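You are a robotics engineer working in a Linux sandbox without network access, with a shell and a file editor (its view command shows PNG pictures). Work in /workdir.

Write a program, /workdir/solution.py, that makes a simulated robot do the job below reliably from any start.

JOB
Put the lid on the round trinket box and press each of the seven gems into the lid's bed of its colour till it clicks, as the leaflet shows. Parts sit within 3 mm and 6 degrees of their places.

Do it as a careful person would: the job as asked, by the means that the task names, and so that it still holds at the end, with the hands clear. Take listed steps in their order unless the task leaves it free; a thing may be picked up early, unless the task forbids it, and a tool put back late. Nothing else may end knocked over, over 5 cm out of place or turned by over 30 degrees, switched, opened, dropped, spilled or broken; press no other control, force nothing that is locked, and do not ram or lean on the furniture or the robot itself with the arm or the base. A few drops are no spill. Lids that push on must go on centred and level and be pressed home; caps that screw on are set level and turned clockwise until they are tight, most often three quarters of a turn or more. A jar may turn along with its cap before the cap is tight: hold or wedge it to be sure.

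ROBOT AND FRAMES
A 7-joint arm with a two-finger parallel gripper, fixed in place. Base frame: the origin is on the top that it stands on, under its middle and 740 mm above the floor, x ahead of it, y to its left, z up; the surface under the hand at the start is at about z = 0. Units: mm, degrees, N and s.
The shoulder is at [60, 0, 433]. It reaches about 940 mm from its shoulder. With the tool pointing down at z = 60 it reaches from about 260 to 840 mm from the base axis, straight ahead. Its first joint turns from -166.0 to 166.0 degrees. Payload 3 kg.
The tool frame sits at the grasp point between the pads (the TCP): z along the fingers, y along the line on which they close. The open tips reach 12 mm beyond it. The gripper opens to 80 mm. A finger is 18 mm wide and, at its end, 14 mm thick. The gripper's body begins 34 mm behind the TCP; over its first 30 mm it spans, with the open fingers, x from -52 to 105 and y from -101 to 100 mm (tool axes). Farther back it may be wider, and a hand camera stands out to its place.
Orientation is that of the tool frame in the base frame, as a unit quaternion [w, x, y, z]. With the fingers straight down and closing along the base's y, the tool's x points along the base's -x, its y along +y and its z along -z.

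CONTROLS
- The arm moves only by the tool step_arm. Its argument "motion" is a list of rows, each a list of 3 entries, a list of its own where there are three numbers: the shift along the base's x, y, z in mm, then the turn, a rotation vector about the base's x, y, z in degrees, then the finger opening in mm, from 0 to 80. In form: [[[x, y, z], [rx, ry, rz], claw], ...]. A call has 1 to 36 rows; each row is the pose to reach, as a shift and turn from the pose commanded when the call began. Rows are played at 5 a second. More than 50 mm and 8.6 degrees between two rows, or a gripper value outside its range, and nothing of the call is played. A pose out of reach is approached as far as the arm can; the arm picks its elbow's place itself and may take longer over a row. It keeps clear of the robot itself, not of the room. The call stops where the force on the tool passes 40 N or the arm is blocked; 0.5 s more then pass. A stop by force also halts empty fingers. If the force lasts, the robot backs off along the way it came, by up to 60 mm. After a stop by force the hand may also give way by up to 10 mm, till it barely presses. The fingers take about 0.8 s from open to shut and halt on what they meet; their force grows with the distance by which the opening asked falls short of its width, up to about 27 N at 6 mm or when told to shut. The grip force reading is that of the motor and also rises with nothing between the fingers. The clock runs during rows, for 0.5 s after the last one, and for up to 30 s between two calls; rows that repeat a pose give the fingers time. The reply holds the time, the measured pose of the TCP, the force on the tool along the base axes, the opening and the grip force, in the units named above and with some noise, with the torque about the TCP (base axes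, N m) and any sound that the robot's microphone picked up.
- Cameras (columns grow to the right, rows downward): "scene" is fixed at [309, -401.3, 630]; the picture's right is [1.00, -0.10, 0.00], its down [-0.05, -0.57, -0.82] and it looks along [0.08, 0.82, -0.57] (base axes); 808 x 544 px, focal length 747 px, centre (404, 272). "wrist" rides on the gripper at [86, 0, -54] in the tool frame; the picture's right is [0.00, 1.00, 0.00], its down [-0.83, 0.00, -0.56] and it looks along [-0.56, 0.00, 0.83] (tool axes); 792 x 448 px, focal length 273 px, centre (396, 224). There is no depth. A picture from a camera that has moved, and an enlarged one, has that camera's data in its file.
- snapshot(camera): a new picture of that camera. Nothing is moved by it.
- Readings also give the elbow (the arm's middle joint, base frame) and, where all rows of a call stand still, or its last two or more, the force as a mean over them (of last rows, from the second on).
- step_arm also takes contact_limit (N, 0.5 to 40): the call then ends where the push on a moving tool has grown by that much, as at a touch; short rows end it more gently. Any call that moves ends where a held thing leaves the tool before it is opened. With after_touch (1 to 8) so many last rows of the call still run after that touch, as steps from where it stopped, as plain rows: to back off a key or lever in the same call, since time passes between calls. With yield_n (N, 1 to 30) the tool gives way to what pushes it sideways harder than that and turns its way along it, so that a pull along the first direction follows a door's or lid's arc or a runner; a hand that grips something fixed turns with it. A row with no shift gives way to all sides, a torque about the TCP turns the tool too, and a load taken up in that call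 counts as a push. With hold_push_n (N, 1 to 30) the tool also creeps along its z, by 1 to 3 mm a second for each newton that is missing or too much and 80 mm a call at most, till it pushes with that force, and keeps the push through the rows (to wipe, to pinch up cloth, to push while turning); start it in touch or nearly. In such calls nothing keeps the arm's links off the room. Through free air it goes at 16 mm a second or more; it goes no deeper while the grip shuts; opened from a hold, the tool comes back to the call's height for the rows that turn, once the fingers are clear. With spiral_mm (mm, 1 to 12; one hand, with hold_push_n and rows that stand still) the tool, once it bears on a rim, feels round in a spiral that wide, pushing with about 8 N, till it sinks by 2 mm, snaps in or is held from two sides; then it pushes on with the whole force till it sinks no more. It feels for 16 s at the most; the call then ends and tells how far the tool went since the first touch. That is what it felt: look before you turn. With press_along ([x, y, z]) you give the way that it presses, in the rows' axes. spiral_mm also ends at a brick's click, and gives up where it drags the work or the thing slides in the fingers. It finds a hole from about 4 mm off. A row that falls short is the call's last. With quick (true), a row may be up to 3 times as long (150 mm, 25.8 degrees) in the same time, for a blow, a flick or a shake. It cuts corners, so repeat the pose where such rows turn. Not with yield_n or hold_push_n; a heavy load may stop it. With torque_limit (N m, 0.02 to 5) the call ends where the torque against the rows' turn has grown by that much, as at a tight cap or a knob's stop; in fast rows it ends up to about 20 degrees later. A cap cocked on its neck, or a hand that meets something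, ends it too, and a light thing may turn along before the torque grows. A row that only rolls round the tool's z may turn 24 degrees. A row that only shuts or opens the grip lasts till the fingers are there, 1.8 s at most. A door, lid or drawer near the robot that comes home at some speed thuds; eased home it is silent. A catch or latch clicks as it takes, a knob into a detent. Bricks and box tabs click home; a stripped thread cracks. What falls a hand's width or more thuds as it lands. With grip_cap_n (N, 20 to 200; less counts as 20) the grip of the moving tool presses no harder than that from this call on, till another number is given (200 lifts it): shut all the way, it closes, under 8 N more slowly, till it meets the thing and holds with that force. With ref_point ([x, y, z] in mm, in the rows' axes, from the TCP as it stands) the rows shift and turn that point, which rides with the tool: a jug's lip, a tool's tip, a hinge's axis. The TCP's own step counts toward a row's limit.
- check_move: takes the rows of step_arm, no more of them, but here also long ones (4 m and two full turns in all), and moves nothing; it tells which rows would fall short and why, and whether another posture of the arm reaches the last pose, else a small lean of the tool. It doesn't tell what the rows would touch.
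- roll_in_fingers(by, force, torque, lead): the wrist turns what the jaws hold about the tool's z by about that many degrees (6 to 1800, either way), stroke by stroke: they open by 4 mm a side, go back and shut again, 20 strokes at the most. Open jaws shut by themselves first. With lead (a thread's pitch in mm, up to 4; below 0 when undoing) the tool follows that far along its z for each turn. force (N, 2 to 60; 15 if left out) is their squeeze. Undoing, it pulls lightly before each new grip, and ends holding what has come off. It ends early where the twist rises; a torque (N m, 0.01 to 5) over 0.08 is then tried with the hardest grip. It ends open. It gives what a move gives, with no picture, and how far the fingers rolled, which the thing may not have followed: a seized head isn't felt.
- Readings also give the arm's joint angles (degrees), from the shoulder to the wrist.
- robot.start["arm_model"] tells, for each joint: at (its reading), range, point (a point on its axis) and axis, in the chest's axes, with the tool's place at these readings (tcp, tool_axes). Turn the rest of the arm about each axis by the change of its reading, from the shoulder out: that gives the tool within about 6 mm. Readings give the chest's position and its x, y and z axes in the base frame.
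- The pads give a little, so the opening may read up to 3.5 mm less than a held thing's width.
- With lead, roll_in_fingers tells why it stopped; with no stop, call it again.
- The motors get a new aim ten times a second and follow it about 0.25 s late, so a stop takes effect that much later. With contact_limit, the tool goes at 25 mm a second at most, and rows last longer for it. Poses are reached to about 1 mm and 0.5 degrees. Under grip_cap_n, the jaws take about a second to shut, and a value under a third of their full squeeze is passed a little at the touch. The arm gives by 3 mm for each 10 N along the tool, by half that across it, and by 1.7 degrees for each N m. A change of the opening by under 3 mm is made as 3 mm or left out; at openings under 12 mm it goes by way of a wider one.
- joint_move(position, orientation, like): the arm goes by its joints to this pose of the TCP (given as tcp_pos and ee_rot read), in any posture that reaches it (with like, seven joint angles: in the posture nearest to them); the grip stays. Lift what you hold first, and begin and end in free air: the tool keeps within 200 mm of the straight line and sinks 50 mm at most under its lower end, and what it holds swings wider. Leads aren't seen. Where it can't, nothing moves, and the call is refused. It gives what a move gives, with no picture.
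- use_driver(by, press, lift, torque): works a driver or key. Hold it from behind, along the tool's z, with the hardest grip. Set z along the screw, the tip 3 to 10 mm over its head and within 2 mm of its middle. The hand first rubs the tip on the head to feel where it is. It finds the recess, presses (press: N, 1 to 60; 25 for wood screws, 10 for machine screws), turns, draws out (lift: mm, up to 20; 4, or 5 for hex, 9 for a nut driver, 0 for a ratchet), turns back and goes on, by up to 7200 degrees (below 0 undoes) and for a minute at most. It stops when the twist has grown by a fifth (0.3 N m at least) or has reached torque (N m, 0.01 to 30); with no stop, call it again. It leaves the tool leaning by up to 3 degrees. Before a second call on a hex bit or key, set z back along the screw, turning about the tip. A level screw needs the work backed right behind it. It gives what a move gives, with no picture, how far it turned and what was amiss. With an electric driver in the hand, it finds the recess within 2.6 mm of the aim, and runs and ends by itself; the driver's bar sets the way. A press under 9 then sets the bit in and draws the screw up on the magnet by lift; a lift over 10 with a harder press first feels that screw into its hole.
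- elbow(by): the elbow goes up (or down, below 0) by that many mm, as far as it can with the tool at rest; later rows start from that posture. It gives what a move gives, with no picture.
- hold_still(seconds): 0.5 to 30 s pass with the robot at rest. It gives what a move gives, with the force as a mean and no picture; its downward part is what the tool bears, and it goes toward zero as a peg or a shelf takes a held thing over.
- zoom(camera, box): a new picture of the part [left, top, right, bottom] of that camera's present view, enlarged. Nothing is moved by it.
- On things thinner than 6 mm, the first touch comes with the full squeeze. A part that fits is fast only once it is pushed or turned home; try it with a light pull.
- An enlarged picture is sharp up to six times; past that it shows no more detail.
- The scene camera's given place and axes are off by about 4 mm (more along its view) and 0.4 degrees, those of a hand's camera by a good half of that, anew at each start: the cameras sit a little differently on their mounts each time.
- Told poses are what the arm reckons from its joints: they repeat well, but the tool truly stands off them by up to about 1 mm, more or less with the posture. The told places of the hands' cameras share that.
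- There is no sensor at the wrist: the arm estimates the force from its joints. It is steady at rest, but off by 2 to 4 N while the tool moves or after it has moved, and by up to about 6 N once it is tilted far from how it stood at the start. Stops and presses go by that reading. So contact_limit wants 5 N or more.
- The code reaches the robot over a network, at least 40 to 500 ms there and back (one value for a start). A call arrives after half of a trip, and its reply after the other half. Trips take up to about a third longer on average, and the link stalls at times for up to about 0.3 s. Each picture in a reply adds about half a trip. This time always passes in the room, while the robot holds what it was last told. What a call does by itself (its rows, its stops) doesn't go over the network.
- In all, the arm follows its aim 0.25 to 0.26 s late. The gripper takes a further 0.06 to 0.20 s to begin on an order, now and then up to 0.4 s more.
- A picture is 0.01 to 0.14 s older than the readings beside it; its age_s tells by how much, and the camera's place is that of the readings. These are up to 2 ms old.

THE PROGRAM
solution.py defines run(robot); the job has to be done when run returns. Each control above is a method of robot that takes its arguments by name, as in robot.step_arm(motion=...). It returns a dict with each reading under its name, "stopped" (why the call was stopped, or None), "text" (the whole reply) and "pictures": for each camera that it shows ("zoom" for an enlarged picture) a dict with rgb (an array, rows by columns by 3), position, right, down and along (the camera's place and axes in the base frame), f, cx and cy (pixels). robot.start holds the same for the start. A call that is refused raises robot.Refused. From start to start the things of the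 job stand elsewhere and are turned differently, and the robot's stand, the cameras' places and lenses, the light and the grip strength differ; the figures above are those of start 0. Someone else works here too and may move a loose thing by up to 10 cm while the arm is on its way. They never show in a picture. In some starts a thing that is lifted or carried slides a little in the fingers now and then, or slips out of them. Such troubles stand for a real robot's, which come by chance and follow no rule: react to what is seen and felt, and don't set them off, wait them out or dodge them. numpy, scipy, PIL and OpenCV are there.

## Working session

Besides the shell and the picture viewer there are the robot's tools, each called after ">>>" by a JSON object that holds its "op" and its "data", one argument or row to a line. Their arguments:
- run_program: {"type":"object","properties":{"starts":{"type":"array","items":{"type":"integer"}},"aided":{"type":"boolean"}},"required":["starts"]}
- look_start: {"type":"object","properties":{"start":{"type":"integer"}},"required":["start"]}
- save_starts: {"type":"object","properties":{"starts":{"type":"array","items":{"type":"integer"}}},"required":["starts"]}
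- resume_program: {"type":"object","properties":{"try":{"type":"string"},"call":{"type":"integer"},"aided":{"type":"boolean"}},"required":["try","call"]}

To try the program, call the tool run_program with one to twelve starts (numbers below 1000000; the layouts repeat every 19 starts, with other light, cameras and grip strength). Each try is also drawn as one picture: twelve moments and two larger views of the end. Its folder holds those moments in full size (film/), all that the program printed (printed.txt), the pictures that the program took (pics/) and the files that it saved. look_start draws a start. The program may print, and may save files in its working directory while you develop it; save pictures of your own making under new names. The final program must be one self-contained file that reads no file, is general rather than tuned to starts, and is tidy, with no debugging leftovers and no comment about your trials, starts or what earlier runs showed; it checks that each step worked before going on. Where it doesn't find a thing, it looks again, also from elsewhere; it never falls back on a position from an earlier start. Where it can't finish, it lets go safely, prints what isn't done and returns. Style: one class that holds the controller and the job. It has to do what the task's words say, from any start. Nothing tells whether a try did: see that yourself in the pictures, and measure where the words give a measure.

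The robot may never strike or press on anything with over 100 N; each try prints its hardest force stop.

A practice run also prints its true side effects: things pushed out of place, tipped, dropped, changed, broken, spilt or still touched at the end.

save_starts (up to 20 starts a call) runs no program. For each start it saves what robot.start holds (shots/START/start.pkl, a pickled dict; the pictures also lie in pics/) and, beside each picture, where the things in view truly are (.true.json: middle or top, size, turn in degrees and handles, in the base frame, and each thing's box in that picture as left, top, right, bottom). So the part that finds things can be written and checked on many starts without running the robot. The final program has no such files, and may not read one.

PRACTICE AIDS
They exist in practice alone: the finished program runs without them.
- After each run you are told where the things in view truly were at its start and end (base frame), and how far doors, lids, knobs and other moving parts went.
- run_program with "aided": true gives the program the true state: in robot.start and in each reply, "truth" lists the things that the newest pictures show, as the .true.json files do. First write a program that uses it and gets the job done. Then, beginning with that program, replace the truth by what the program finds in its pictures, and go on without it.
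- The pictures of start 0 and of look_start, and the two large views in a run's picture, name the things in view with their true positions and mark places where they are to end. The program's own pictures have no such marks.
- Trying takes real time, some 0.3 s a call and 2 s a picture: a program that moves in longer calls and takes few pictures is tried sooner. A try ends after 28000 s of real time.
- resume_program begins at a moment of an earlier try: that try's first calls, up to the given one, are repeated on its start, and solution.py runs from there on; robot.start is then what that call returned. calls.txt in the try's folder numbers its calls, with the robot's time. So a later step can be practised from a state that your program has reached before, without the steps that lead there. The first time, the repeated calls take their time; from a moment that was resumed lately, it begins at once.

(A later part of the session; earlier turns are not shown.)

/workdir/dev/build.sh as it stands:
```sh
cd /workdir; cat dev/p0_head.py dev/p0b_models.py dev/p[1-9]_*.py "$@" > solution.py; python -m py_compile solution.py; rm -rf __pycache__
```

```bash
cd /workdir; cat dev/p3_find.py dev/p4_survey.py dev/p5_lid.py
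```

```text
    # ---------------------------------------------------------------- gems in pictures

    def gem_pixels(self, view):
        """Vivid pixels, less those of the lid's beds and of the gems that sit in them."""
        beds = [] if self.lid is None else [
            apply(self.lid @ bed, np.vstack([at_height(shape_of(colour)["outline"](1.5), z)
                                             for z in (0, GEM_HEIGHT if colour in self.seated else BED_DEPTH)]))
            for colour, bed in BEDS.items()]
        return ((self.likeness(view, "vivid") > 0.5) & ~self.covered(view, beds)).astype(np.uint8)

    def gem_spots(self, views, middle, radius):
        """Places near the middle at which two views show something small and vivid."""
        count = int(radius) + 1
        cells = (middle * [1, 1, 0] + grid(*[np.linspace(-radius, radius, count)] * 2, [0])).reshape(count, count, 3)
        cells[..., 2] = self.ground(cells) + 9
        cells[np.linalg.norm((cells - self.lid[:3, 3])[..., :2], axis=2) < LID_RADIUS, 2] = self.lid[2, 3] + 9
        maps = []
        for view in views:
            patches = (self.sample(view, self.gem_pixels(view).astype(np.float32), cells) > 0.5).astype(np.uint8)
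            _, labels, stats, _ = cv2.connectedComponentsWithStats(patches)
            maps.append(cv2.GaussianBlur((patches * (stats[labels, cv2.CC_STAT_AREA] < 600)).astype(np.float32), (0, 0), 2.5))
        maps = np.sort(maps, axis=0)
        score = np.where(maps[-2] > 0.25, maps.mean(0), 0)
        sheet = apply(inverse(self.leaflet), cells)
        score[(np.abs(sheet[..., 0]) < 215) & (sheet[..., 1] > 0)] = 0
        spots = []
        while score.max() > 0 and len(spots) < 14:
            spots.append(cells[np.unravel_index(score.argmax(), score.shape)])
            score[np.linalg.norm((cells - spots[-1])[..., :2], axis=2) < 19] = 0
        return spots

    def tangent_planes(self, views, place):
        """Planes through each camera that touch the vivid patch at the place: normals and offsets."""
        normals, offsets = [], []
        for view in views:
            scale = view["f"] / np.linalg.norm(place - view["camera"][:3, 3])
            brush = cv2.getStructuringElement(cv2.MORPH_ELLIPSE, (int(0.5 * scale) * 2 + 1,) * 2)
            mask = cv2.morphologyEx(self.gem_pixels(view), cv2.MORPH_CLOSE, brush)
            labels = cv2.connectedComponents(cv2.morphologyEx(mask, cv2.MORPH_OPEN, brush))[1]
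            rows, columns = np.nonzero(labels)
            apart = np.linalg.norm(np.c_[columns, rows] - self.pixels(view, place), axis=1) / scale
            votes = np.bincount(labels[rows, columns], apart < 10, minlength=1)
            if votes.max() < 25 * scale ** 2:
                continue
            patch = np.c_[columns, rows][(labels[rows, columns] == votes.argmax()) & (apart < 24)]
            rays = self.rays(view, cv2.convexHull(patch.astype(np.float32))[:, 0])
            middle = unit(rays.mean(0))
            sides = ring(1, 0, 24) @ turn(swing(UP, middle)).T
            planes = unit(sides - middle * (sides @ rays.T / (rays @ middle)).max(1, keepdims=True))
            normals.append(planes), offsets.append(planes @ view["camera"][:3, 3])
        return (np.vstack(normals), np.concatenate(offsets)) if len(normals) > 1 else None

    @staticmethod
    def fill_planes(shape, rotations, normals, offsets):
        """The places at which a gem, turned each way, best touches the planes, and its misfit there."""
        ways = (normals @ rotations).astype(np.float32).reshape(-1, 3)
        extent = np.full(len(ways), -np.inf, np.float32)
        for corner in np.vstack([shape["setting"], shape["stone"]]).astype(np.float32):
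            np.maximum(extent, ways @ corner, out=extent)
        room = offsets - extent.reshape(len(rotations), -1)
        trust = np.ones_like(room)
        for _ in range(4):
            normal = (trust @ (normals[:, :, None] * normals[:, None]).reshape(-1, 9)).reshape(-1, 3, 3)
            places = np.linalg.solve(normal + 1e-9 * np.eye(3), ((trust * room) @ normals)[..., None])[..., 0]
            misfit = 1 + ((room - places @ normals.T) / 0.8) ** 2
            trust = 1 / misfit
        return places, np.log(misfit).mean(1)

    def stone_colour(self, shape, frame, views):
        """The colour that a gem's stone shows (None if too little of it is in sight), and the share that does so."""
        hull = ConvexHull(shape["stone"])
        corners = shape["stone"][hull.simplices]
        spots = (np.array([[2, 1, 1], [1, 2, 1], [1, 1, 2]]) / 4) @ corners
        areas = np.linalg.norm(np.cross(corners[:, 1] - corners[:, 0], corners[:, 2] - corners[:, 0]), axis=1)
        votes, total = np.zeros(len(HUES)), 1e-6
        for view in views:
            eye = apply(inverse(frame), view["camera"][:3, 3])
            facing = np.maximum((unit(eye - spots[:, 0]) * hull.equations[:, :3]).sum(1), 0) * areas
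            facing[hull.equations[:, 2] < -0.9] = 0
            if eye[2] < GIRDLE:
                facing[flat_hull(shape["setting"], eye)[1](corners.mean(1))] = 0
            colour = self.sample(view, self.tones(view), apply(frame, spots))[..., 1:]
            weight = facing[:, None] * (np.linalg.norm(colour, axis=2) > 0.35)
            nearest = np.abs(wrap(np.nan_to_num(bearing(colour))[..., None] - list(HUES.values()))).argmin(2)
            votes += np.bincount(nearest.ravel(), weight.ravel(), len(HUES))
            total += weight.sum()
        self.seen = total
        return list(HUES)[votes.argmax()] if total > 150 else None, votes.max() / total

    def recognise_gem(self, views, place):
        """The colour and pose of the gem near the place, however it lies; or None."""
        planes = self.tangent_planes(views, place)
        if planes is None:
            return None
        found = []
        for shape in (DROP, ROUND):
            rotations = ATTITUDES[::36] if shape is ROUND else ATTITUDES
            places, misfit = self.fill_planes(shape, rotations, *planes)
            limit = misfit.min() + 0.2
            for _ in range(4):
                best = misfit.argmin()
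                if misfit[best] > limit:
                    break
                frame, share = self.fit(partial(gem_edges, shape), pose(places[best], rotations[best]), views,
                                        1.8, [3, 3, 3, 15, 15, 15])
                colour, purity = self.stone_colour(shape, frame, views)
                if shape is ROUND and colour in ("red", None):
                    colour = "pink"
                loose = self.fill_planes(shape, frame[None, :3, :3], *planes)[1][0]
                afloat = np.abs(apply(frame, shape["skin"])[:, 2].min() - 0.6 - np.array([0, BOARD[2], LID_SEATED])).min()
                score = share - 0.5 * loose + 0.2 * purity - 0.1 * np.clip(afloat - 1, 0, 3)
                found.append((score - 0.3 * (shape_of(colour) is not shape), colour, frame, share, self.seen, purity))
                misfit[(rotations * rotations[best]).sum((1, 2)) > 2.75] = np.inf
        _, colour, frame, share, seen, purity = max(found, key=lambda guess: guess[0])
        self.note('recognised', desc(colour, frame), round(share, 2), 'seen', round(seen), 'purity', round(purity, 2), len(views))
        return (colour, frame) if share > 0.55 else None

    # ---------------------------------------------------------------- finding the things

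    def find_workplace(self):
        """Look down from high up and find the box, the leaflet and the boards."""
        scene = self.told_camera(self.robot.start["pictures"]["scene"])
        middle = scene[:3, 3] - scene[:3, 2] * scene[2, 3] / scene[2, 2]
        azimuth, radius = bearing(middle - SHOULDER), np.clip(np.linalg.norm((middle - SHOULDER)[:2]), 400, 600)
        self.move(shifted(self.tool, UP * max(0, 400 - self.tool[2, 3])), 40)
        for swing_by, further in ((0, 0), (0, -60), (25, 0), (-25, 0), (55, 0), (-55, 0)):
            middle = SHOULDER * [1, 1, 0] + heading(azimuth + swing_by) * (radius + further)
            self.overviews = []
            for side in (270, 100):
                self.travel(pose(middle + UP * 420, tool_axes(azimuth + swing_by + side, 15)))
                self.overviews.append(self.view_of(self.robot.snapshot(camera="wrist")["pictures"]["wrist"]))
            self.balance_white(self.overviews)
            box, box_score = self.search("box", self.overviews, middle, 330, 5, [0])
            leaflet, leaflet_score = self.search("leaflet", self.overviews, box[:3, 3], 300, 12, np.arange(0, 360, 4))
            lid, lid_score = self.search("lid", self.overviews, box[:3, 3] + UP * (BOARD[2] + LID_HEIGHT), 350, 7,
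                                         np.arange(0, 360, 12))
            boards = []
            for _ in range(2):
                boards.append(self.search("board", self.overviews, box[:3, 3], 330, 7, np.arange(0, 180, 5),
                                          [board[:3, 3] for board, _ in boards]))
            boards.sort(key=lambda found: -np.linalg.norm((found[0] - lid)[:2, 3]))
            if min(box_score, leaflet_score, lid_score, boards[0][1]) > 0.65:
                self.box, self.leaflet, self.lid = box, leaflet, lid
                self.boards = [board for board, score in boards if score > 0.6]
                return True
        return False

    def locate_box(self):
        """Measure the open box from all round, which also tells how the camera sits on the hand."""
        for attempt in range(4):
            if attempt:
                views = self.looks(self.box[:3, 3] + UP * BOX_HEIGHT, 170, 370, [(110, 70), (270, 70)])
                self.box = self.search("box", views, self.box[:3, 3], 160, 4, [0])[0] if views else self.box
            views = self.looks(self.box[:3, 3] + UP * BOX_HEIGHT, 72, 230, [(110, 62), (190, 62), (270, 62), (340, 62)])
            if len(views) > 2:
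                box, _ = self.search("box", views, self.box[:3, 3], 12, 2, [0])
                box, share = self.fit(box_edges, box, views, 3.0, [10, 10, 0.3, 0.1, 0.1, 0.1], calibrate=True)
                if share > 0.8:
                    self.box = box
                    return True
        return False

    def lid_edges(self, eye):
        return lid_edges(eye, [colour for colour in BEDS if colour not in self.seated])

    def locate_lid(self):
        """Measure the lid from two sides; look for it from higher up if it has moved."""
        for attempt in range(4):
            if attempt:
                views = self.looks(self.lid[:3, 3], 170, 370, [(110, 70), (270, 70)])
                found = [self.search("lid", views, self.lid[:3, 3] * [1, 1, 0] + UP * z, 160, 6, np.arange(0, 360, 10))
                         for z in (LID_HEIGHT + 3, 42, LID_SEATED + 3) if views]
                self.lid = max(found, key=lambda f: f[1])[0] if found else self.lid
            views = self.looks(self.lid[:3, 3], 72, 230, [(110, 62), (290, 62)])
            if views:
                fits = [self.fit(self.lid_edges, shifted(self.lid, UP * z), views, reach, [10, 10, 10, 6, 6, 10], brightness=0.1)
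                        for z, reach in ((0, 2.5), (0, 5), (4, 4), (-4, 4))]
                lid, share = max(fits, key=lambda f: f[1])
                if share > 0.6:
                    self.lid = lid
                    return True
        return False

    def middle_of(self, colour):
        return apply(self.gems[colour], shape_of(colour)["middle"])

    def missing(self):
        return [colour for colour in ORDER if colour not in self.gems and colour not in self.seated]

    def examine(self, places):
        """Look closely at the gems at the places; one whose stone is hidden is taken for a missing one."""
        self.unknown, hidden = list(places), []
        while self.unknown and len(self.missing()) > len(hidden):
            views = self.looks(self.unknown[0], 25, 160, [(115, 56), (225, 40), (335, 56)])
            found = self.recognise_gem(views, self.unknown.pop(0))
            if found is not None and found[0] is None:
                hidden.append(found[1])
            elif found is not None and found[0] not in self.seated:
                self.gems[found[0]] = found[1]
        self.gems.update(zip([colour for colour in self.missing() if shape_of(colour) is DROP], hidden))
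        self.unknown = []

    def survey(self, middle, radius):
        """Bring the list of loose gems up to date for the part of the table round the middle."""
        views = self.looks(middle, radius, 2.2 * radius, [(110, 68), (190, 72), (280, 68)])
        if len(views) < 2:
            return
        for i, board in enumerate(self.boards):
            if np.linalg.norm((board[:3, 3] - middle)[:2]) < radius - 100:
                better, score = self.search("board", views, board[:3, 3], 8, 2, bearing(board[:3, 0]) + np.arange(-3, 4))
                self.boards[i] = better if score > 0.7 else board
        spots = self.gem_spots(views, middle, radius + 30)
        for colour in list(self.gems):
            place = self.middle_of(colour)
            rest = [spot for spot in spots if np.linalg.norm((spot - place)[:2]) > 11]
            if len(rest) == len(spots) and np.linalg.norm((place - middle)[:2]) < radius:
                del self.gems[colour]
            spots = rest
        self.examine(spots)

    # ---------------------------------------------------------------- taking and letting go

    def pick_up(self, grasp):
        """Lower the open fingers to the grasp and shut them; False if they met something on the way, or nothing there."""
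        if self.feel(grasp, 3.0) and gap_between(self.tool, grasp) > 2.5:
            return False
        if not self.grip(0):
            self.grip(0)
        return self.holding()

    def holds_width(self, width):
        return self.holding() and abs(self.reading["grip_width"] + PAD_GIVE - width) < 2.5

    def let_go(self, spread=9.0):
        """Stop pushing, open the fingers and draw them back."""
        push = self.reading.get("mean force", self.reading["force"])[2]
        if push > 8:
            self.move(shifted(self.tool, UP * 0.3 * (push - 5)))
        if self.opening == 0:
            self.grip(min(80.0, max(self.reading["grip_width"] + spread, 24.0)))
        self.load = None
        self.move(shifted(self.tool, 10 * UP - 22 * self.tool[:3, 2]), 10.0)

    # ---------------------------------------------------------------- the lid

    def confirm_lid(self, freedom):
        """Check in one picture that the lid is where it is thought to be, and correct its pose."""
        view = self.close_up(self.around(self.lid[:3, 3], 70))
        view["blockers"] += [apply(self.lid @ BEDS[colour], shape_of(colour)["skin"] * 1.1) for colour in self.seated]
        lid, share = self.fit(self.lid_edges, self.lid, [view], 2.5, freedom, brightness=0.1)
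        self.note('confirm_lid', round(share, 2), (inverse(self.lid) @ lid)[:3, 3].round(1), rotvec_of(inverse(self.lid) @ lid).round(1))
        if share > 0.55:
            self.lid = lid
        return share > 0.55

    def lid_place(self):
        """Where the lid belongs: on the box, with the red bed toward the leaflet."""
        square = bearing(self.boards[0][:3, 0])
        yaw = square + 90 * np.round(wrap(bearing(self.leaflet[:3, 0]) - square) / 90)
        return level_pose(*self.box[:2, 3], LID_SEATED, yaw)

    def lid_is_on(self):
        return (abs(self.lid[2, 3] - LID_SEATED) < 2.5 and angle_between(self.lid[:3, 2], UP) < 2.0
                and gap_between(self.lid, self.lid_place()) < 5)

    def take_lid(self):
        """Take the lid by its knob; gives its pose in the tool frame, or None."""
        holds = np.array([h["tool"] for h in LID_HOLDS])
        grasps, ends = self.lid @ holds, self.lid_place() @ holds
        room = np.minimum(self.clearance(grasps, 56, ["lid"]), self.clearance(shifted(grasps, UP * 50), 56, ["lid"]))
        outward = unit((self.lid[:3, 3] - SHOULDER) * [1, 1, 0])
        aside = outward * max(0.0, 300 - (self.lid[:3, 3] - SHOULDER) @ outward)
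        cost = self.strain(shifted(grasps, aside)) + self.strain(ends) + 0.2 * np.maximum(12 - room, 0)
        best = np.argmin(np.where(room > 0, cost, np.inf))
        self.opening = 56.0
        self.note('take_lid', best, room[best], cost[best])
        if not self.travel(shifted(grasps[best], 1.3 * aside + UP * 75)):
            return None
        self.move(shifted(grasps[best], UP * 24), 15.0, 2)
        if not self.confirm_lid([3, 3, 0.3, 0.5, 0.5, 4]) or not self.pick_up(self.lid @ holds[best]):
            return None
        return inverse(self.tool) @ self.lid if self.holds_width(2 * KNOB_RADIUS) else None

    def lay_lid(self, held):
        """Carry the lid over the box, lower it and press it home; False if that was not possible."""
        lid, place = self.tool @ held, self.lid_place()
        above = shifted(place, UP * 22)
        way = (place - lid)[:3, 3] * [1, 1, 0]
        self.move(shifted(self.tool, UP * 6), 3.0, 0)
        self.move(shifted(self.tool, unit(way) * np.clip(np.linalg.norm(way) - 145, 0, 60) + UP * max(0, above[2, 3] - lid[2, 3] - 6)), 12.0)
        over = above @ inverse(held)
        self.play(self.arc(self.tool, over @ pose([-35, 0, 0]), 20.0), 2)
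        if not self.holding():
            return False
        rim = self.close_up(self.around(self.box[:3, 3] + UP * BOX_HEIGHT, 80))
        box, share = self.fit(box_edges, self.box, [rim], 3.0, [1.5, 1.5, 0.1, 0.1, 0.1, 0.1])
        self.note('box', round(share, 2), (box - self.box)[:3, 3].round(1))
        self.lid = self.tool @ held
        self.load = None
        if share < 0.6 or not self.confirm_lid([1.5, 1.5, 1.5, 2, 2, 3]):
            return False
        self.box = box if gap_between(box, self.box) > 1.5 else self.box
        home = self.lid_place() @ inverse(self.lid) @ self.tool
        self.move(shifted(home, UP * 14), 10.0, 3)
        self.feel(shifted(home, -UP * 6), 1.5)
        self.note('lid touch', (self.tool - home)[:3, 3].round(1))
        if self.holding() and self.tool[2, 3] > home[2, 3] + 3:
            self.push(15, spiral_mm=6)
        if not self.holding() or abs(self.tool[2, 3] - home[2, 3]) > 3.5:
            return False
        self.push(22)
        self.lid = self.lid_place()
        return True

    def close_box(self):
        for _ in range(6):
            if not self.locate_lid():
                return False
            self.note('lid at', self.lid[:3, 3].round(1), rotvec_of(self.lid).round(1))
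            if self.lid_is_on():
                return True
            held = self.take_lid()
            if held is not None:
                grasp, self.load = self.tool, apply(held, LID_BODY)
                if not self.lay_lid(held) and self.holding():
                    self.put_lid_back(grasp)
                    self.lid = grasp @ held
                    self.let_go(28.0)
                    self.locate_box()
                    continue
            self.let_go(28.0)
        return False

    def put_lid_back(self, grasp):
        self.move(shifted(self.tool, UP * max(0, LID_SEATED + 38 - self.tool[2, 3])), 10.0)
        self.play(self.arc(self.tool, shifted(grasp, UP * max(0, self.tool[2, 3] - grasp[2, 3])), 20.0))
        self.feel(shifted(grasp, -UP * 10), 4.0)
```

```bash
cd /workdir; cat dev/p6_gems.py dev/x_common.py dev/x_full.py dev/x_peek.py dev/off2.py dev/mont.py
```

```text
    # ---------------------------------------------------------------- taking a gem

    def find_gem(self, colour, near):
        """Look for a gem where it was last known to be, then ever further afield."""
        places = [near, self.boards[0][:3, 3], self.box[:3, 3]] + list(apply(self.lid_place(), [
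            (170, -170, 0), (-60, -190, 0), (330, 0, 0), (330, -170, 0), (-170, 0, 0), (100, 60, 0)]))
        for place in places + places[:3]:
            if colour not in self.gems:
                self.survey(place * [1, 1, 0], 160)
        return colour in self.gems

    def settled(self, colour):
        """The gem's pose, laid square if it all but rests on its base or a flat side."""
        frame, middle = self.gems[colour], pose(self.middle_of(colour))
        faces = np.vstack([-UP, shape_of(colour)["sides"]]) @ frame[:3, :3].T
        error = swing(faces[faces[:, 2].argmin()], -UP)
        return middle @ pose(rotation=turn(error)) @ inverse(middle) @ frame if np.linalg.norm(error) < 6 else frame

    def confirm_gem(self, colour):
        """Check in one picture that the gem lies where it is thought to, and correct its pose."""
        middle = self.middle_of(colour)
        view = self.close_up(self.around(middle, 25))
        frame, share = self.fit(partial(gem_edges, shape_of(colour)), self.gems[colour], [view], 2.0,
                                [2, 2, 0.05, 0.1, 0.1, 5], pose(middle))
        self.note('confirm_gem', colour, round(share, 2), (frame - self.gems[colour])[:3, 3].round(1))
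        if share > 0.55:
            self.gems[colour] = frame
        return share > 0.55

    @staticmethod
    def rest_costs(shape, holds):
        """For each hold and lean: how poorly the gem would come to rest, and the height at which to let go."""
        down = -tool_axes(0.0, *LEANS.T)[:, 2]
        gravity = np.einsum("nij,lj->nli", holds[:, :3, :3], down)
        gem_depth = (gravity @ shape["skin"].T).max(2) - np.einsum("nli,ni->nl", gravity, holds[:, :3, 3])
        hand_depth = (np.vstack([grid(*box.T) for box in hand_boxes(30.0)]) @ down.T + np.repeat([0.5, 5.0], 32)[:, None]).max(0)
        fall = np.maximum(hand_depth - gem_depth, 0)
        foot = (unit(gravity * [1, 1, 0]) @ (shape["outline"](-1.0) - 0.55 * shape["middle"]).T).max(2)
        tipping = angle_between(gravity, -UP) / np.degrees(np.arctan2(np.maximum(foot, 6), 7.0))
        askew = np.degrees(np.arccos(np.clip((gravity @ shape["sides"].T).max(2), -1, 1)))
        cost = np.where(tipping < 0.75, 80 * tipping, 150 + askew) + 3 * fall + np.abs(LEANS) @ [0.2, 0.6]
        return np.where(fall < 8, cost, np.inf), gem_depth + fall

    def pinches(self, colour):
        """Holds that only pinch the gem's middle, from any side, and leave it to turn in the fingers."""
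        gem, middle = self.gems[colour], self.middle_of(colour)
        skin = apply(gem, shape_of(colour)["skin"]) - middle
        holds = []
        for axes in tool_axes(*grid(np.arange(0, 360, 10), [-20, -10, 0, 15, 30, 45], [-7, 0, 7]).T):
            spread = skin @ axes[:, 1]
            corner = np.abs(axes[2, :2]) @ [9, np.ptp(spread) / 2 + 19]
            depth = min(5.0, (skin[:, 2].min() + corner + 1.2) / axes[2, 2])
            pinch = hold(axes[:, 1], axes[:, 2], middle + axes[:, 1] * (spread.min() + spread.max()) / 2,
                         depth, np.ptp(spread), 170 - 12 * depth + np.ptp(spread))
            holds += [dict(pinch, tool=inverse(gem) @ pinch["tool"])] if depth > -1 else []
        return holds

    def hold_options(self, colour):
        """Holds with what each costs, for seating the gem or else standing it up; some come at it askew."""
        shape, gem = shape_of(colour), self.gems[colour]
        regular = [h for h in shape["holds"] if (gem @ h["tool"])[2, 2] < -0.55]
        holds = regular + self.pinches(colour)
        tools = np.array([h["tool"] for h in holds])
        seating = np.where([h["seats"] for h in holds], 0.0, np.inf)
        if shape is DROP:
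            seating += 25 * self.strain(self.lid @ BEDS[colour] @ tools)
        purpose = np.minimum(seating, 90 + self.rest_costs(shape, tools)[0].min(1))
        return [dict(h, grasp=h["tool"] @ PADS @ pose(rotation=turn([skew, 0, 0])) @ inverse(PADS), seats=seating[i] < np.inf,
                     cost=h["cost"] + purpose[i] + 2.5 * abs(skew))
                for i, h in enumerate(holds) for skew in ((0, 7, -7, 14, -14) if i < len(regular) and not h["sink"] else (0,))]

    def choose_hold(self, colour):
        """The best hold that the arm can reach and that there is room for; or None."""
        options = self.hold_options(colour)
        grasps = self.gems[colour] @ np.array([option["grasp"] for option in options])
        slant, roll = angle_between(grasps[:, :3, 2], -UP), np.abs(90 - angle_between(grasps[:, :3, 1], UP))
        cost = np.array([option["cost"] for option in options]) + 0.2 * slant + 0.6 * roll
        cost += 25 * np.maximum(self.strain(grasps), self.strain(grasps @ pose(-40 * UP))) + np.where(roll < 26, 0, np.inf)
        for failed in self.failed_grasps:
            cost += 70 * ((np.linalg.norm((grasps - failed)[:, :3, 3], axis=1) < 12)
                          & (np.linalg.norm(rotvec_of(grasps @ inverse(failed)), axis=1) < 18))
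        best, least = None, np.inf
        for i in np.argsort(cost):
            if cost[i] >= least:
                break
            opening = options[i]["width"] + 9
            if self.clearance(grasps[i:i + 1], opening, [colour])[0] > 0.4:
                way = np.concatenate([grasps[i] @ pose(-np.outer([0, 6, 14, 26, 40], UP)), shifted(grasps[i], np.outer([12, 25], UP))])
                room = self.clearance(way, opening, [colour]).min()
                total = cost[i] + 12 * max(0.0, 3 - room - options[i]["sink"])
                if room > 0.4 and total < least:
                    best, least = options[i], total
                    self.info = f"cost {total:.0f} room {room:.1f} width {best['width']:.1f} sink {best['sink']} slant {slant[i]:.0f} roll {roll[i]:.0f} seats {best['seats']}"
        return best

    def take_gem(self, colour, choice):
        """Take a gem and lift it clear; gives its pose in the tool frame, or None."""
        self.opening = choice["width"] + 9
        if not self.travel(self.gems[colour] @ choice["grasp"] @ pose(-40 * UP)):
            self.failed_grasps.append(self.gems[colour] @ choice["grasp"])
            return None
        if not self.confirm_gem(colour):
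            return None
        grasp = self.gems[colour] @ choice["grasp"]
        self.move(grasp @ pose(-20 * UP), 10.0)
        if not self.pick_up(shifted(grasp, -UP * choice["sink"])):
            self.note('missed', (self.tool - grasp)[:3, 3].round(1))
            self.failed_grasps.append(grasp)
            self.let_go()
            return None
        self.note('took', (self.tool - grasp)[:3, 3].round(1))
        gem = self.gems.pop(colour)
        held = shifted(inverse(choice["tool"]), (inverse(self.tool) @ grasp)[:3, 3] * [1, 0, 1])
        if choice["sink"] and self.holds_width(GEM_WIDTH):
            # Squeezed from end to end, a lying teardrop may roll up onto its tip.
            standing = turn(swing(gem[:3, 1], -UP)) @ gem[:3, :3]
            held = inverse(self.tool) @ pose(gem[:3, 3] + 9.2 * UP, standing)
            held[1, 3] = 0.0
        self.load = apply(held, shape_of(colour)["skin"])
        self.move(shifted(self.tool, UP * 25), 8.0)
        return held

    # ---------------------------------------------------------------- putting a gem down to take it anew

    def free_spots(self):
        """Places on the bare table before the box with room to turn the hand, the best first."""
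        spots = apply(self.lid_place(), grid(np.arange(-150, 301, 15), np.arange(-200, -129, 10), [-LID_SEATED]))
        points = np.vstack([self.obstacles(())[0]] + [apply(board, board_border(0, 0)) for board in self.boards])
        gap = np.linalg.norm((spots[:, None] - points[points[:, 2] < 150])[..., :2], axis=2).min(1)
        bare = np.nanmean([self.sample(view, self.likeness(view, "wood"), spots[:, None] + ring(60, 0, 12)) for view in self.overviews]
                          + [np.full((len(spots), 12), 0.5)], (0, 2))
        score = np.minimum(gap, 135) + 150 * bare - 0.3 * np.abs(np.linalg.norm((spots - SHOULDER)[:, :2], axis=1) - 530)
        return spots[np.argsort(-score)]

    def put_down(self, colour, held):
        """Lower the gem onto the bare table, upright if the hand can lean far enough."""
        costs, heights = self.rest_costs(shape_of(colour), inverse(held)[None])
        lean, height = LEANS[costs.argmin()], heights[0, costs.argmin()]
        for spot in self.free_spots()[:40:4]:
            ends = pose(spot + UP * height, tool_axes(np.arange(0, 360, 10), *lean))
            gems = ends @ held
            upright = gems[0, 2, 2] > 0.6
            facing = bearing(gems[:, :3, 1 if upright else 2]) - bearing(spot - SHOULDER)
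            awkward = np.abs(wrap(2 * (facing - 135))) / 4 if upright else np.abs(wrap(facing - 200))
            cost = 0.5 * awkward + 60 * self.strain(ends) + 10 * np.maximum(12 - self.clearance(shifted(ends, UP * 14), 36), 0)
            self.note('put_down', spot.round(), lean, round(costs.min()), cost.argmin() * 10, np.round(cost.min()), 'tilt', round(angle_between(gems[0, :3, 2], UP)))
            if cost.min() < np.inf and self.travel(shifted(ends[cost.argmin()], UP * 14)) or not self.holding():
                break
        if self.holding():
            self.feel(shifted(self.tool, -UP * max(0, self.tool[2, 3] - height + 3)), 2.0)
            self.note('set', round(self.tool[2, 3] - height, 1))

    # ---------------------------------------------------------------- seating a gem

    def gem_in_hand(self, colour, held):
        """Measure how the gem sits in the fingers; None if that cannot be made out."""
        shape = shape_of(colour)
        view = self.close_up(self.around(apply(self.tool @ held, shape["middle"]), 25), at_load=True)
        sight = view["tool"] @ pose(PADS[:3, 3], turn(swing(UP, PADS[:3, 3] - self.told_mount[:3, 3])))
        fits = []
        for tilt, (x, z) in itertools.product((0, 14, -14), ((0, 0), (0, 2.5), (0, -2.5), (3, 0), (-3, 0))):
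            start = view["tool"] @ PADS @ pose([x, 0, z], turn([0, tilt, 0])) @ inverse(PADS) @ held
            frame, share = self.fit(partial(gem_edges, shape), start, [view], 2.0, [2, 0.5, 0.2, 2, 4, 2], sight)
            fits.append((share - 0.015 * np.hypot(x, z) - 0.004 * abs(tilt), inverse(view["tool"]) @ frame))
            if fits[0][0] > 0.7:
                break
        share, found = max(fits, key=lambda f: f[0])
        self.note('in hand', round(fits[0][0], 2), round(share, 2), (found - held)[:3, 3].round(1), rotvec_of(found @ inverse(held)).round(1))
        return found if share > 0.5 else None

    def seat_pose(self, colour, held):
        """The tool's pose with the gem home in its bed; the round gem may be turned any way."""
        turns = np.arange(0, 360, 360 if shape_of(colour) is DROP else 3)
        homes = self.lid @ BEDS[colour] @ pose(rotation=turn(np.outer(turns, UP))) @ inverse(held)
        return homes[np.argmin(angle_between(homes[:, :3, 0], self.tool[:3, 0]) + 200 * self.strain(homes))]

    def clicked(self):
        return any("snap" in sound or "click" in sound for sound in self.sounds)

    def push_in(self, home):
        """Lower the gem into its bed, feeling for it if need be, and push; True if it went in."""
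        self.sounds = []
        self.move(shifted(home, UP * (BED_DEPTH + 3)), 10.0, 3)
        if self.holding():
            self.feel(shifted(home, -UP * 3), 1.0)
        self.note('touch', (self.tool - home)[:3, 3].round(1))
        if self.holding() and not self.clicked() and self.tool[2, 3] > home[2, 3] + 3.0:
            self.push(20, spiral_mm=4)
            self.note('spiral', (self.tool - home)[:3, 3].round(1))
        if self.holding() and not self.clicked() and self.tool[2, 3] < home[2, 3] + 3.0:
            self.push(25)
            self.note('push', (self.tool - home)[:3, 3].round(1))
        return self.clicked() or self.holding() and self.tool[2, 3] < home[2, 3] + 1.5

    def seat_gem(self, colour, held):
        """Bring the gem over its bed, measure both and push it in; True if it went in."""
        for _ in range(4):
            if not self.holding() or not self.travel(shifted(self.seat_pose(colour, held), UP * 32)):
                break
            if not self.confirm_lid([3, 3, 0.05, 0.1, 0.1, 4]):
                if self.locate_lid() and self.lid_is_on():
                    continue
                break
            held = self.gem_in_hand(colour, held)
            if held is None or angle_between(held[:3, 2], -UP) > 9 or held[2, 3] < FINGERTIP + 2.5:
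                break
            if self.push_in(self.seat_pose(colour, held)):
                return True
            self.move(shifted(self.tool, UP * 12), 4.0)
        return False

    def press_gem(self, colour):
        """Press on a gem that sits in its bed, with the shut fingertips."""
        bed = self.lid @ BEDS[colour]
        ends = bed @ pose([0, 0.6 * shape_of(colour)["middle"][1], GEM_HEIGHT + FINGERTIP], tool_axes(np.array([90.0, 270.0])))
        end = ends[np.argmin(self.strain(ends))]
        self.opening = 0.0
        if self.travel(shifted(end, UP * 14)):
            self.feel(shifted(end, -UP * 3), 2.0)
            self.push(32)
            self.note('press', (self.tool - end)[:3, 3].round(1))
            self.move(shifted(self.tool, UP * 35), 10.0)
        self.grip(40)

    def set_gem(self, colour):
        """Get one gem into its bed, however it lies and whatever befalls it on the way."""
        near = self.boards[0][:3, 3]
        for _ in range(16):
            if not self.find_gem(colour, near):
                return False
            near, self.gems[colour] = self.middle_of(colour), self.settled(colour)
            choice = self.choose_hold(colour)
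            self.note('==', desc(colour, self.gems[colour]), None if choice is None else self.info)
            if choice is None:
                return False
            held = self.take_gem(colour, choice)
            if held is not None:
                if choice["seats"] and self.holds_width(GEM_WIDTH) and self.seat_gem(colour, held):
                    self.let_go()
                    self.seated.append(colour)
                    if not self.clicked():
                        self.press_gem(colour)
                    return True
                if self.holding():
                    self.put_down(colour, held)
                near, lost = apply(self.tool @ held, shape_of(colour)["middle"]) * [1, 1, 0] + UP * 8, not self.holding()
                self.let_go()
                if lost:
                    continue
            self.gems.pop(colour, None)
            self.examine([near])
        return False

import pickle, time
def _note(j,*a):
    r=j.reading
    print(f"[{r['time_s']:.0f}]",*a,'| F',np.round(r.get('mean force',r['force'])).tolist(),'w',r['grip_width'],'q3',r['joint angles'][2],(r['stopped'] or '')[:70],r.get('heard',''),flush=True)
JewelBox.note=_note
def desc(c,G):
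    return f"{c} {apply(G,shape_of(c)['middle']).round(1)} tilt {angle_between(G[:3,2],UP):.0f} low {apply(G,shape_of(c)['skin'])[:,2].min():.1f}"
def dump(j,name):
    d={k:v for k,v in j.__dict__.items() if k not in('robot','overviews')}
    d['overviews']=[{k:v[k] for k in ('rgb','f','centre','told','camera','tool','blockers')} for v in j.overviews]
    pickle.dump(d,open(name,'wb'))
def run(robot):
    j=JewelBox(robot); t0=time.time()
    print(j.find_workplace(),j.locate_box(),j.box[:3,3].round(1),j.mount_error[:3,3].round(1),j.reading['time_s'])
    print('closed',j.close_box())
    j.survey(j.boards[0][:3,3],160)
    dump(j,'state.pkl')
    res={}
    for c in ORDER:
        res[c]=j.set_gem(c)
        if j.holding(): break
    print(res,j.reading['time_s'],time.time()-t0)
def load(robot,run,name='state.pkl'):
    if 'wrist' not in robot.start.get('pictures',{}):
        robot.start=dict(robot.start,pictures=robot.snapshot(camera='wrist')['pictures'])
    j=JewelBox(robot)
    d=pickle.load(open(f'/workdir/runs/{run}/{name}','rb'))
    for k in ('reading','tool','opening','sounds'): d.pop(k)
    j.__dict__.update(d); return j
import pickle, json, glob, numpy as np, cv2, time
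D='/workdir/dev/'
exec(''.join(open(f).read() for f in [D+'p0_head.py',D+'p0b_models.py']+sorted(glob.glob(D+'p[1-9]_*.py'))+[D+'x_common.py']))
np.set_printoptions(precision=2,suppress=True,linewidth=200)
JewelBox.note=lambda j,*a: print('   ',*a)
def load(run,name='state.pkl'):
    j=JewelBox.__new__(JewelBox); j.failed_grasps=[]; j.__dict__.update(pickle.load(open(f'/workdir/runs/{run}/{name}','rb'))); return j
def view(j,run,n,width=80.,**k):
    f=glob.glob(f'/workdir/runs/{run}/pics/{n:03d}_*.json')[0]; d=json.load(open(f))
    d['rgb']=cv2.imread(f[:-4]+'png')[...,::-1].copy(); j.reading=dict(j.reading,grip_width=width)
    return j.view_of(d,**k)
def draw(j,v,edges,F,col=(0,255,255),im=None):
    im=v['rgb'].copy() if im is None else im
    P,_=edges(apply(inverse(F),v['camera'][:3,3]))
    for p in j.pixels(v,apply(F,P)): cv2.circle(im,tuple(np.round(p*16).astype(int)),24,col,-1,cv2.LINE_AA,4)
    return im
import cv2,numpy as np,sys
out=sys.argv[1]; cols=int(sys.argv[2]); W=int(sys.argv[3]); fs=sys.argv[4:]
ims=[]
for f in fs:
    im=cv2.imread(f); h=int(im.shape[0]*W/im.shape[1]); im=cv2.resize(im,(W,h),interpolation=cv2.INTER_AREA)
    cv2.putText(im,f.split('/')[-1][:-4],(5,16),0,.5,(0,255,0),1); ims.append(im)
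H=max(i.shape[0] for i in ims)
ims=[np.pad(i,((0,H-i.shape[0]),(0,0),(0,0))) for i in ims]
while len(ims)%cols: ims.append(ims[0]*0)
cv2.imwrite(out,np.vstack([np.hstack(ims[i:i+cols]) for i in range(0,len(ims),cols)]))
```

```bash
cd /workdir; sh dev/build.sh dev/x_common.py dev/x_full.py; ls runs | tail -8; ls start0/pics
```

```text
011_start27
011_start37
012_start22
012_start27
012_start37
013_start37
014_start22
015_start6
000_scene.json
000_scene.png
000_wrist.json
000_wrist.png
```

View /workdir/start0/pics/000_scene.png

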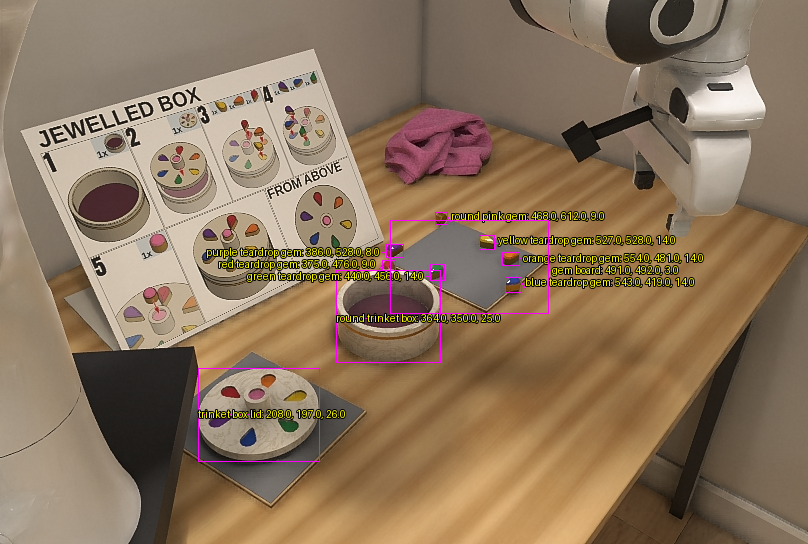

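>>> {"op": "run_program", "data": {
  "starts": [37,22,27]
}}

```text
start 37: the program ran to its end; ended at 592 s after 270 calls; force stops 0; side effects: none; picture: runs/016_start37/film.png
truly, at the start (base frame, mm): round trinket box middle [223.0, 491.0, 25.0], turned 45.0 degrees; trinket box lid middle [46.0, 336.0, 26.0], turned 47.0 degrees; red teardrop gem middle [234.0, 611.0, 7.0], turned -18.0 degrees; orange teardrop gem middle [332.0, 583.0, 14.0], turned 128.0 degrees; yellow teardrop gem middle [419.0, 660.0, 14.0], turned -148.0 degrees; green teardrop gem middle [422.0, 601.0, 14.0], turned -141.0 degrees; blue teardrop gem middle [290.0, 612.0, 14.0], turned 179.0 degrees; purple teardrop gem middle [277.0, 716.0, 8.0], turned -150.0 degrees; round pink gem middle [383.0, 679.0, 14.0], turned 131.0 degrees; lid board middle [46.0, 336.0, 3.0], turned 47.0 degrees; jewelled box leaflet middle [61.0, 714.0, 133.0], turned 38.0 degrees
truly, at the end (base frame, mm): round trinket box middle [223.0, 492.0, 25.0], turned 45.0 degrees; trinket box lid middle [224.0, 492.0, 63.0], turned 48.0 degrees; red teardrop gem middle [193.0, 520.0, 64.0], turned 48.0 degrees; orange teardrop gem middle [232.0, 535.0, 64.0], turned 48.0 degrees; yellow teardrop gem middle [266.0, 504.0, 64.0], turned 48.0 degrees; green teardrop gem middle [255.0, 463.0, 64.0], turned 48.0 degrees; blue teardrop gem middle [216.0, 449.0, 64.0], turned 49.0 degrees; purple teardrop gem middle [182.0, 480.0, 64.0], turned 48.0 degrees; round pink gem middle [224.0, 492.0, 86.0], turned 131.0 degrees; gem board middle [350.0, 633.0, 3.0], turned 45.0 degrees; lid board middle [46.0, 336.0, 3.0], turned 47.0 degrees; jewelled box leaflet middle [61.0, 714.0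, 133.0], turned 38.0 degrees
nd 0.82 0.82 [-0.3  0.4 -0.2] [-0.  -1.4  0.1] | F [0.0, 2.0, -0.0] w 15.4 q3 22.1  
[485] touch [-0.1 -0.2  1.8] | F [1.0, 1.0, 1.0] w 15.4 q3 15.4 stopped in row 9: the force on the tool changed by as much as was aske 
[487] push [-0.3 -0.4 -0.2] | F [-2.0, -8.0, 22.0] w 15.4 q3 15.1  snap
[493] == blue [290.3 610.2  13.6] tilt 0 low 6.1 cost 8 room 6.1 width 16.5 sink 0.0 slant 0 roll 0 seats True | F [-0.0, 1.0, -1.0] w 24.4 q3 19.0  
[496] confirm_gem blue 0.91 [0.1 0.2 0. ] | F [1.0, 1.0, -0.0] w 24.4 q3 28.4  
[503] took [-0.2 -0.3  0.2] | F [0.0, 0.0, -2.0] w 15.4 q3 26.8  
[512] confirm_lid 0.92 [-0.2 -0.  -0. ] [ 0.  -0.  -0.2] | F [-1.0, 0.0, -1.0] w 15.4 q3 6.5  
[512] in hand 0.68 0.75 [-2.1  0.4  1.2] [-0.4  0.6  0.3] | F [-1.0, 0.0, -1.0] w 15.4 q3 6.5  
[518] touch [-0.   0.8  0.4] | F [1.0, 2.0, 2.0] w 15.4 q3 3.6 stopped in row 11: the force on the tool changed by as much as was ask 
[521] push [ 0.3  1.3 -2.1] | F [-1.0, -3.0, 22.0] w 15.4 q3 3.5  snap
[526] == green [422.2 600.8  13.8] tilt 0 low 6.3 cost 21 room 6.3 width 16.5 sink 0.0 slant 0 roll 0 seats True | F [-1.0, -1.0, -1.0] w 24.4 q3 5.5  
[530] confirm_gem green 0.92 [-0.1  0.   0. ] | F [-0.0, 0.0, -0.0] w 24.4 q3 18.1  
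[537] took [ 0.3  0.3 -0.1] | F [1.0, 2.0, -1.0] w 15.4 q3 17.1  
[546] confirm_lid 0.78 [ 0.5 -0.2 -0. ] [0.  0.  0.8] | F [1.0, 0.0, -2.0] w 15.4 q3 -11.0  
[546] in hand 0.74 0.74 [0.4 0.6 0.9] [-0.9 -1.7  0.8] | F [1.0, 0.0, -2.0] w 15.4 q3 -11.0  
[552] touch [-0.  -0.3  1.9] | F [2.0, -1.0, 1.0] w 15.4 q3 -6.7 stopped in row 8: the force on the tool changed by as much as was aske 
[555] push [-0.1 -0.2 -1.4] | F [-3.0, -9.0, 21.0] w 15.4 q3 -6.3  snap
[560] == pink [383.3 679.3  13.8] tilt 0 low 6.3 cost 19 room 6.3 width 16.5 sink 0.0 slant 0 roll 0 seats True | F [1.0, 0.0, -0.0] w 24.4 q3 -8.6  
[564] confirm_gem pink 0.93 [-0.   0.2  0. ] | F [-0.0, -0.0, 1.0] w 24.4 q3 1.3  
[571] took [ 0.7 -0.3  0.1] | F [1.0, 1.0, 1.0] w 15.4 q3 1.4  
[578] confirm_lid 0.87 [-0.2 -0.3 -0. ] [0.  0.  0.1] | F [1.0, 1.0, -0.0] w 15.4 q3 0.9  
[578] in hand 0.97 0.97 [-0.2  0.3  0.1] [ 0.3 -1.2  0.1] | F [1.0, 1.0, -0.0] w 15.4 q3 0.9  
[584] touch [0.2 0.2 2. ] | F [1.0, 0.0, 3.0] w 15.4 q3 2.2 stopped in row 9: the force on the tool changed by as much as was aske 
[586] push [ 0.4  0.4 -0.4] | F [-0.0, -8.0, 22.0] w 15.1 q3 2.0  snap
{'yellow': True, 'orange': True, 'red': True, 'purple': True, 'blue': True, 'green': True, 'pink': True} 591.6 355.2004725933075

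start 22: the program ran to its end; ended at 1274 s after 1082 calls; force stops 0; side effects: none; picture: runs/016_start22/film.png
truly, at the start (base frame, mm): round trinket box middle [190.0, -455.0, 25.0], turned -90.0 degrees; trinket box lid middle [194.0, -230.0, 26.0], turned -97.0 degrees; red teardrop gem middle [282.0, -674.0, 14.0], turned 96.0 degrees; orange teardrop gem middle [214.0, -582.0, 14.0], turned -72.0 degrees; yellow teardrop gem middle [162.0, -597.0, 14.0], turned -165.0 degrees; green teardrop gem middle [260.0, -617.0, 14.0], turned -44.0 degrees; blue teardrop gem middle [124.0, -597.0, 14.0], turned 83.0 degrees; purple teardrop gem middle [135.0, -712.0, 14.0], turned 44.0 degrees; round pink gem middle [120.0, -671.0, 14.0], turned 169.0 degrees
truly, at the end (base frame, mm): round trinket box middle [112.0, -462.0, 25.0], turned -91.0 degrees; trinket box lid middle [112.0, -463.0, 63.0], turned -89.0 degrees; red teardrop gem middle [282.0, -674.0, 14.0], turned 96.0 degrees; orange teardrop gem middle [214.0, -582.0, 14.0], turned -72.0 degrees; yellow teardrop gem middle [162.0, -597.0, 14.0], turned -165.0 degrees; green teardrop gem middle [260.0, -617.0, 14.0], turned -44.0 degrees; blue teardrop gem middle [124.0, -597.0, 14.0], turned 83.0 degrees; purple teardrop gem middle [135.0, -712.0, 14.0], turned 44.0 degrees; round pink gem middle [120.0, -671.0, 14.0], turned 169.0 degrees; gem board middle [200.0, -645.0, 3.0], turned -90.0 degrees
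12.  362.] ['out of reach, approached as far as the arm can: row 1 (row 1: joint 5, 6 at its end (1 is at the shoulder); short by 13.0 mm and 5.0 degrees)'] | F [1.0, -0.0, -0.0] w 80.1 q3 19.5  
[1265] STOP [  62. -512.  368.] ['out of reach, approached as far as the arm can: row 2 (row 2: joint 5, 6 at its end (1 is at the shoulder); short by 17.0 mm and 7.0 degrees)'] | F [1.0, -0.0, -1.0] w 80.1 q3 19.6  
[1266] STOP [  64. -512.  367.] ['out of reach, approached as far as the arm can: row 1 (row 1: joint 5, 6 at its end (1 is at the shoulder); short by 16.0 mm and 6.0 degrees)'] | F [0.0, -1.0, -0.0] w 80.1 q3 19.6  
[1267] STOP [  65. -514.  366.] ['out of reach, approached as far as the arm can: row 1 (row 1: joint 5, 6 at its end (1 is at the shoulder); short by 23.0 mm and 6.0 degrees)'] | F [0.0, -0.0, -0.0] w 80.1 q3 19.4  
[1268] STOP [  66. -514.  369.] ['out of reach, approached as far as the arm can: row 2 (row 2: joint 5, 6 at its end (1 is at the shoulder); short by 19.0 mm and 6.0 degrees)'] | F [1.0, -0.0, -1.0] w 80.1 q3 19.5  
[1269] STOP [  67. -515.  369.] ['out of reach, approached as far as the arm can: row 1 (row 1: joint 5, 6 at its end (1 is at the shoulder); short by 20.0 mm and 6.0 degrees)'] | F [1.0, 0.0, -1.0] w 80.1 q3 19.5  
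[1270] STOP [  69. -515.  367.] ['out of reach, approached as far as the arm can: row 1 (row 1: joint 5, 6 at its end (1 is at the shoulder); short by 24.0 mm and 6.0 degrees)'] | F [0.0, 0.0, -0.0] w 80.1 q3 13.5  
[1271] STOP [  69. -516.  366.] ['out of reach, approached as far as the arm can: row 1 (row 1: joint 5, 6 at its end (1 is at the shoulder); short by 13.0 mm and 6.0 degrees)'] | F [-0.0, 0.0, -0.0] w 80.1 q3 13.6  
[1272] STOP [  71. -518.  365.] ['out of reach, approached as far as the arm can: row 1 (row 1: joint 5, 6 at its end (1 is at the shoulder); short by 12.0 mm and 5.0 degrees)'] | F [-0.0, 0.0, 0.0] w 80.1 q3 13.7  
[1273] STOP [  71. -520.  363.] ['out of reach, approached as far as the arm can: row 1 (row 1: joint 5, 6 at its end (1 is at the shoulder); short by 13.0 mm and 6.0 degrees)'] | F [-1.0, -0.0, 0.0] w 80.1 q3 13.8  
[1274] STOP [  71. -520.  369.] ['out of reach, approached as far as the arm can: row 2 (row 2: joint 5, 6 at its end (1 is at the shoulder); short by 16.0 mm and 7.0 degrees)'] | F [-1.0, -0.0, -1.0] w 80.1 q3 14.1  
{'yellow': False, 'orange': False, 'red': False, 'purple': False, 'blue': False, 'green': False, 'pink': False} 1274.3 683.194846868515

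start 27: the program ran to its end; ended at 543 s after 293 calls; force stops 0; side effects: none; picture: runs/016_start27/film.png
truly, at the start (base frame, mm): round trinket box middle [360.0, -263.0, 25.0], turned -43.0 degrees; trinket box lid middle [202.0, -133.0, 26.0], turned -49.0 degrees; red teardrop gem middle [544.0, -376.0, 14.0], turned 0.0 degrees; orange teardrop gem middle [463.0, -413.0, 14.0], turned -37.0 degrees; yellow teardrop gem middle [485.0, -507.0, 14.0], turned 49.0 degrees; green teardrop gem middle [607.0, -396.0, 11.0], turned -24.0 degrees; blue teardrop gem middle [500.0, -403.0, 14.0], turned -45.0 degrees; purple teardrop gem middle [538.0, -438.0, 14.0], turned 165.0 degrees; round pink gem middle [426.0, -445.0, 14.0], turned -115.0 degrees; jewelled box leaflet middle [572.0, -133.0, 133.0], turned -52.0 degrees; lid board middle [202.0, -133.0, 3.0], turned -49.0 degrees
truly, at the end (base frame, mm): round trinket box middle [360.0, -264.0, 25.0], turned -43.0 degrees; trinket box lid middle [360.0, -264.0, 63.0], turned -45.0 degrees; red teardrop gem middle [390.0, -235.0, 64.0], turned -46.0 degrees; orange teardrop gem middle [402.0, -275.0, 64.0], turned -45.0 degrees; yellow teardrop gem middle [370.0, -307.0, 64.0], turned -45.0 degrees; green teardrop gem middle [330.0, -294.0, 64.0], turned -45.0 degrees; blue teardrop gem middle [318.0, -254.0, 64.0], turned -45.0 degrees; purple teardrop gem middle [350.0, -222.0, 64.0], turned -46.0 degrees; round pink gem middle [360.0, -264.0, 86.0], turned -116.0 degrees; gem board middle [491.0, -421.0, 3.0], turned -45.0 degrees; lid board middle [202.0, -133.0, 3.0], turned -49.0 degrees; jewelled box leaflet middle [572.0, -133.0, 133.0], turned -52.0 degrees
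.0, -1.0, 0.0] w 23.8 q3 20.6  
[443] set -0.1 | F [-0.0, -1.0, 1.0] w 23.8 q3 25.1 stopped in row 10: the force on the tool changed by as much as was ask 
[457] recognised green [ 249.7 -436.6    6.9] tilt 90 low 0.4 0.95 seen 1488 purity 0.78 3 | F [-1.0, -2.0, -0.0] w 79.9 q3 -12.6  
[457] == green [ 249.7 -436.6    6.9] tilt 90 low 0.4 cost 185 room 1.6 width 24.8 sink 1.4 slant 20 roll 0 seats False | F [-1.0, -2.0, -0.0] w 79.9 q3 -12.6  
[459] confirm_gem green 0.92 [ 0.3 -0.1  0. ] | F [-2.0, -3.0, -0.0] w 34.3 q3 -15.1  
[464] took [ 0.3 -0.5 -1.2] | F [-3.0, -2.0, 0.0] w 23.8 q3 -12.4  
[466] put_down [ 249. -438.    0.] [50.  0.] 63 160 6.0 tilt 20 | F [-1.0, -1.0, -2.0] w 23.8 q3 -14.3  
[473] set 0.1 | F [-3.0, -1.0, 1.0] w 23.8 q3 -22.6 stopped in row 10: the force on the tool changed by as much as was ask 
[489] recognised green [ 246.9 -441.2    8.2] tilt 0 low 0.6 0.95 seen 3427 purity 0.94 3 | F [-1.0, -2.0, 1.0] w 79.9 q3 -20.0  
[489] == green [ 246.9 -441.2    8.2] tilt 0 low 0.7 cost 5 room 6.7 width 16.5 sink 0.0 slant 0 roll 0 seats True | F [-1.0, -2.0, 1.0] w 79.9 q3 -20.0  
[491] confirm_gem green 0.92 [-0.2 -0.1  0. ] | F [-1.0, -2.0, 0.0] w 25.8 q3 -18.8  
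[496] took [-0.   0.2  0.3] | F [-1.0, -1.0, 0.0] w 15.3 q3 -14.3  
[505] confirm_lid 0.91 [-0.1 -0.   0. ] [ 0.  -0.   0.3] | F [-2.0, -3.0, -0.0] w 15.3 q3 1.9  
[505] in hand 0.95 0.95 [ 0.5 -0.2  0.7] [-0.3  0.   0.2] | F [-2.0, -3.0, -0.0] w 15.3 q3 1.9  
[510] touch [ 0.3 -0.3  1.3] | F [-1.0, -2.0, 2.0] w 15.3 q3 0.3 stopped in row 9: the force on the tool changed by as much as was aske 
[512] push [ 0.2 -0.2 -0.3] | F [-5.0, 3.0, 22.0] w 15.3 q3 0.0  snap
[516] == pink [ 425.3 -446.    14.1] tilt 0 low 6.6 cost 0 room 6.6 width 16.5 sink 0.0 slant 0 roll 0 seats True | F [-1.0, -2.0, -1.0] w 24.1 q3 2.5  
[521] confirm_gem pink 0.9 [ 0.2 -0.   0. ] | F [0.0, -1.0, 0.0] w 24.1 q3 -10.1  
[526] took [-0.1 -0.2  0.2] | F [-2.0, -1.0, 1.0] w 15.3 q3 -8.6  
[531] confirm_lid 0.85 [ 0.5 -0.5  0. ] [0.  0.  0.1] | F [0.0, -1.0, 0.0] w 15.3 q3 -10.3  
[531] in hand 0.92 0.92 [ 0.  -0.2  0.3] [-0.  -1.1 -0. ] | F [0.0, -1.0, 0.0] w 15.3 q3 -10.3  
[536] touch [0.2 0.3 1.7] | F [-1.0, -1.0, 0.0] w 15.3 q3 -6.0 stopped in row 9: the force on the tool changed by as much as was aske 
[538] push [ 0.2  0.4 -0.5] | F [-7.0, 3.0, 22.0] w 15.3 q3 -5.3  snap
{'yellow': True, 'orange': True, 'red': True, 'purple': True, 'blue': True, 'green': True, 'pink': True} 542.5 322.5352928638458
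```

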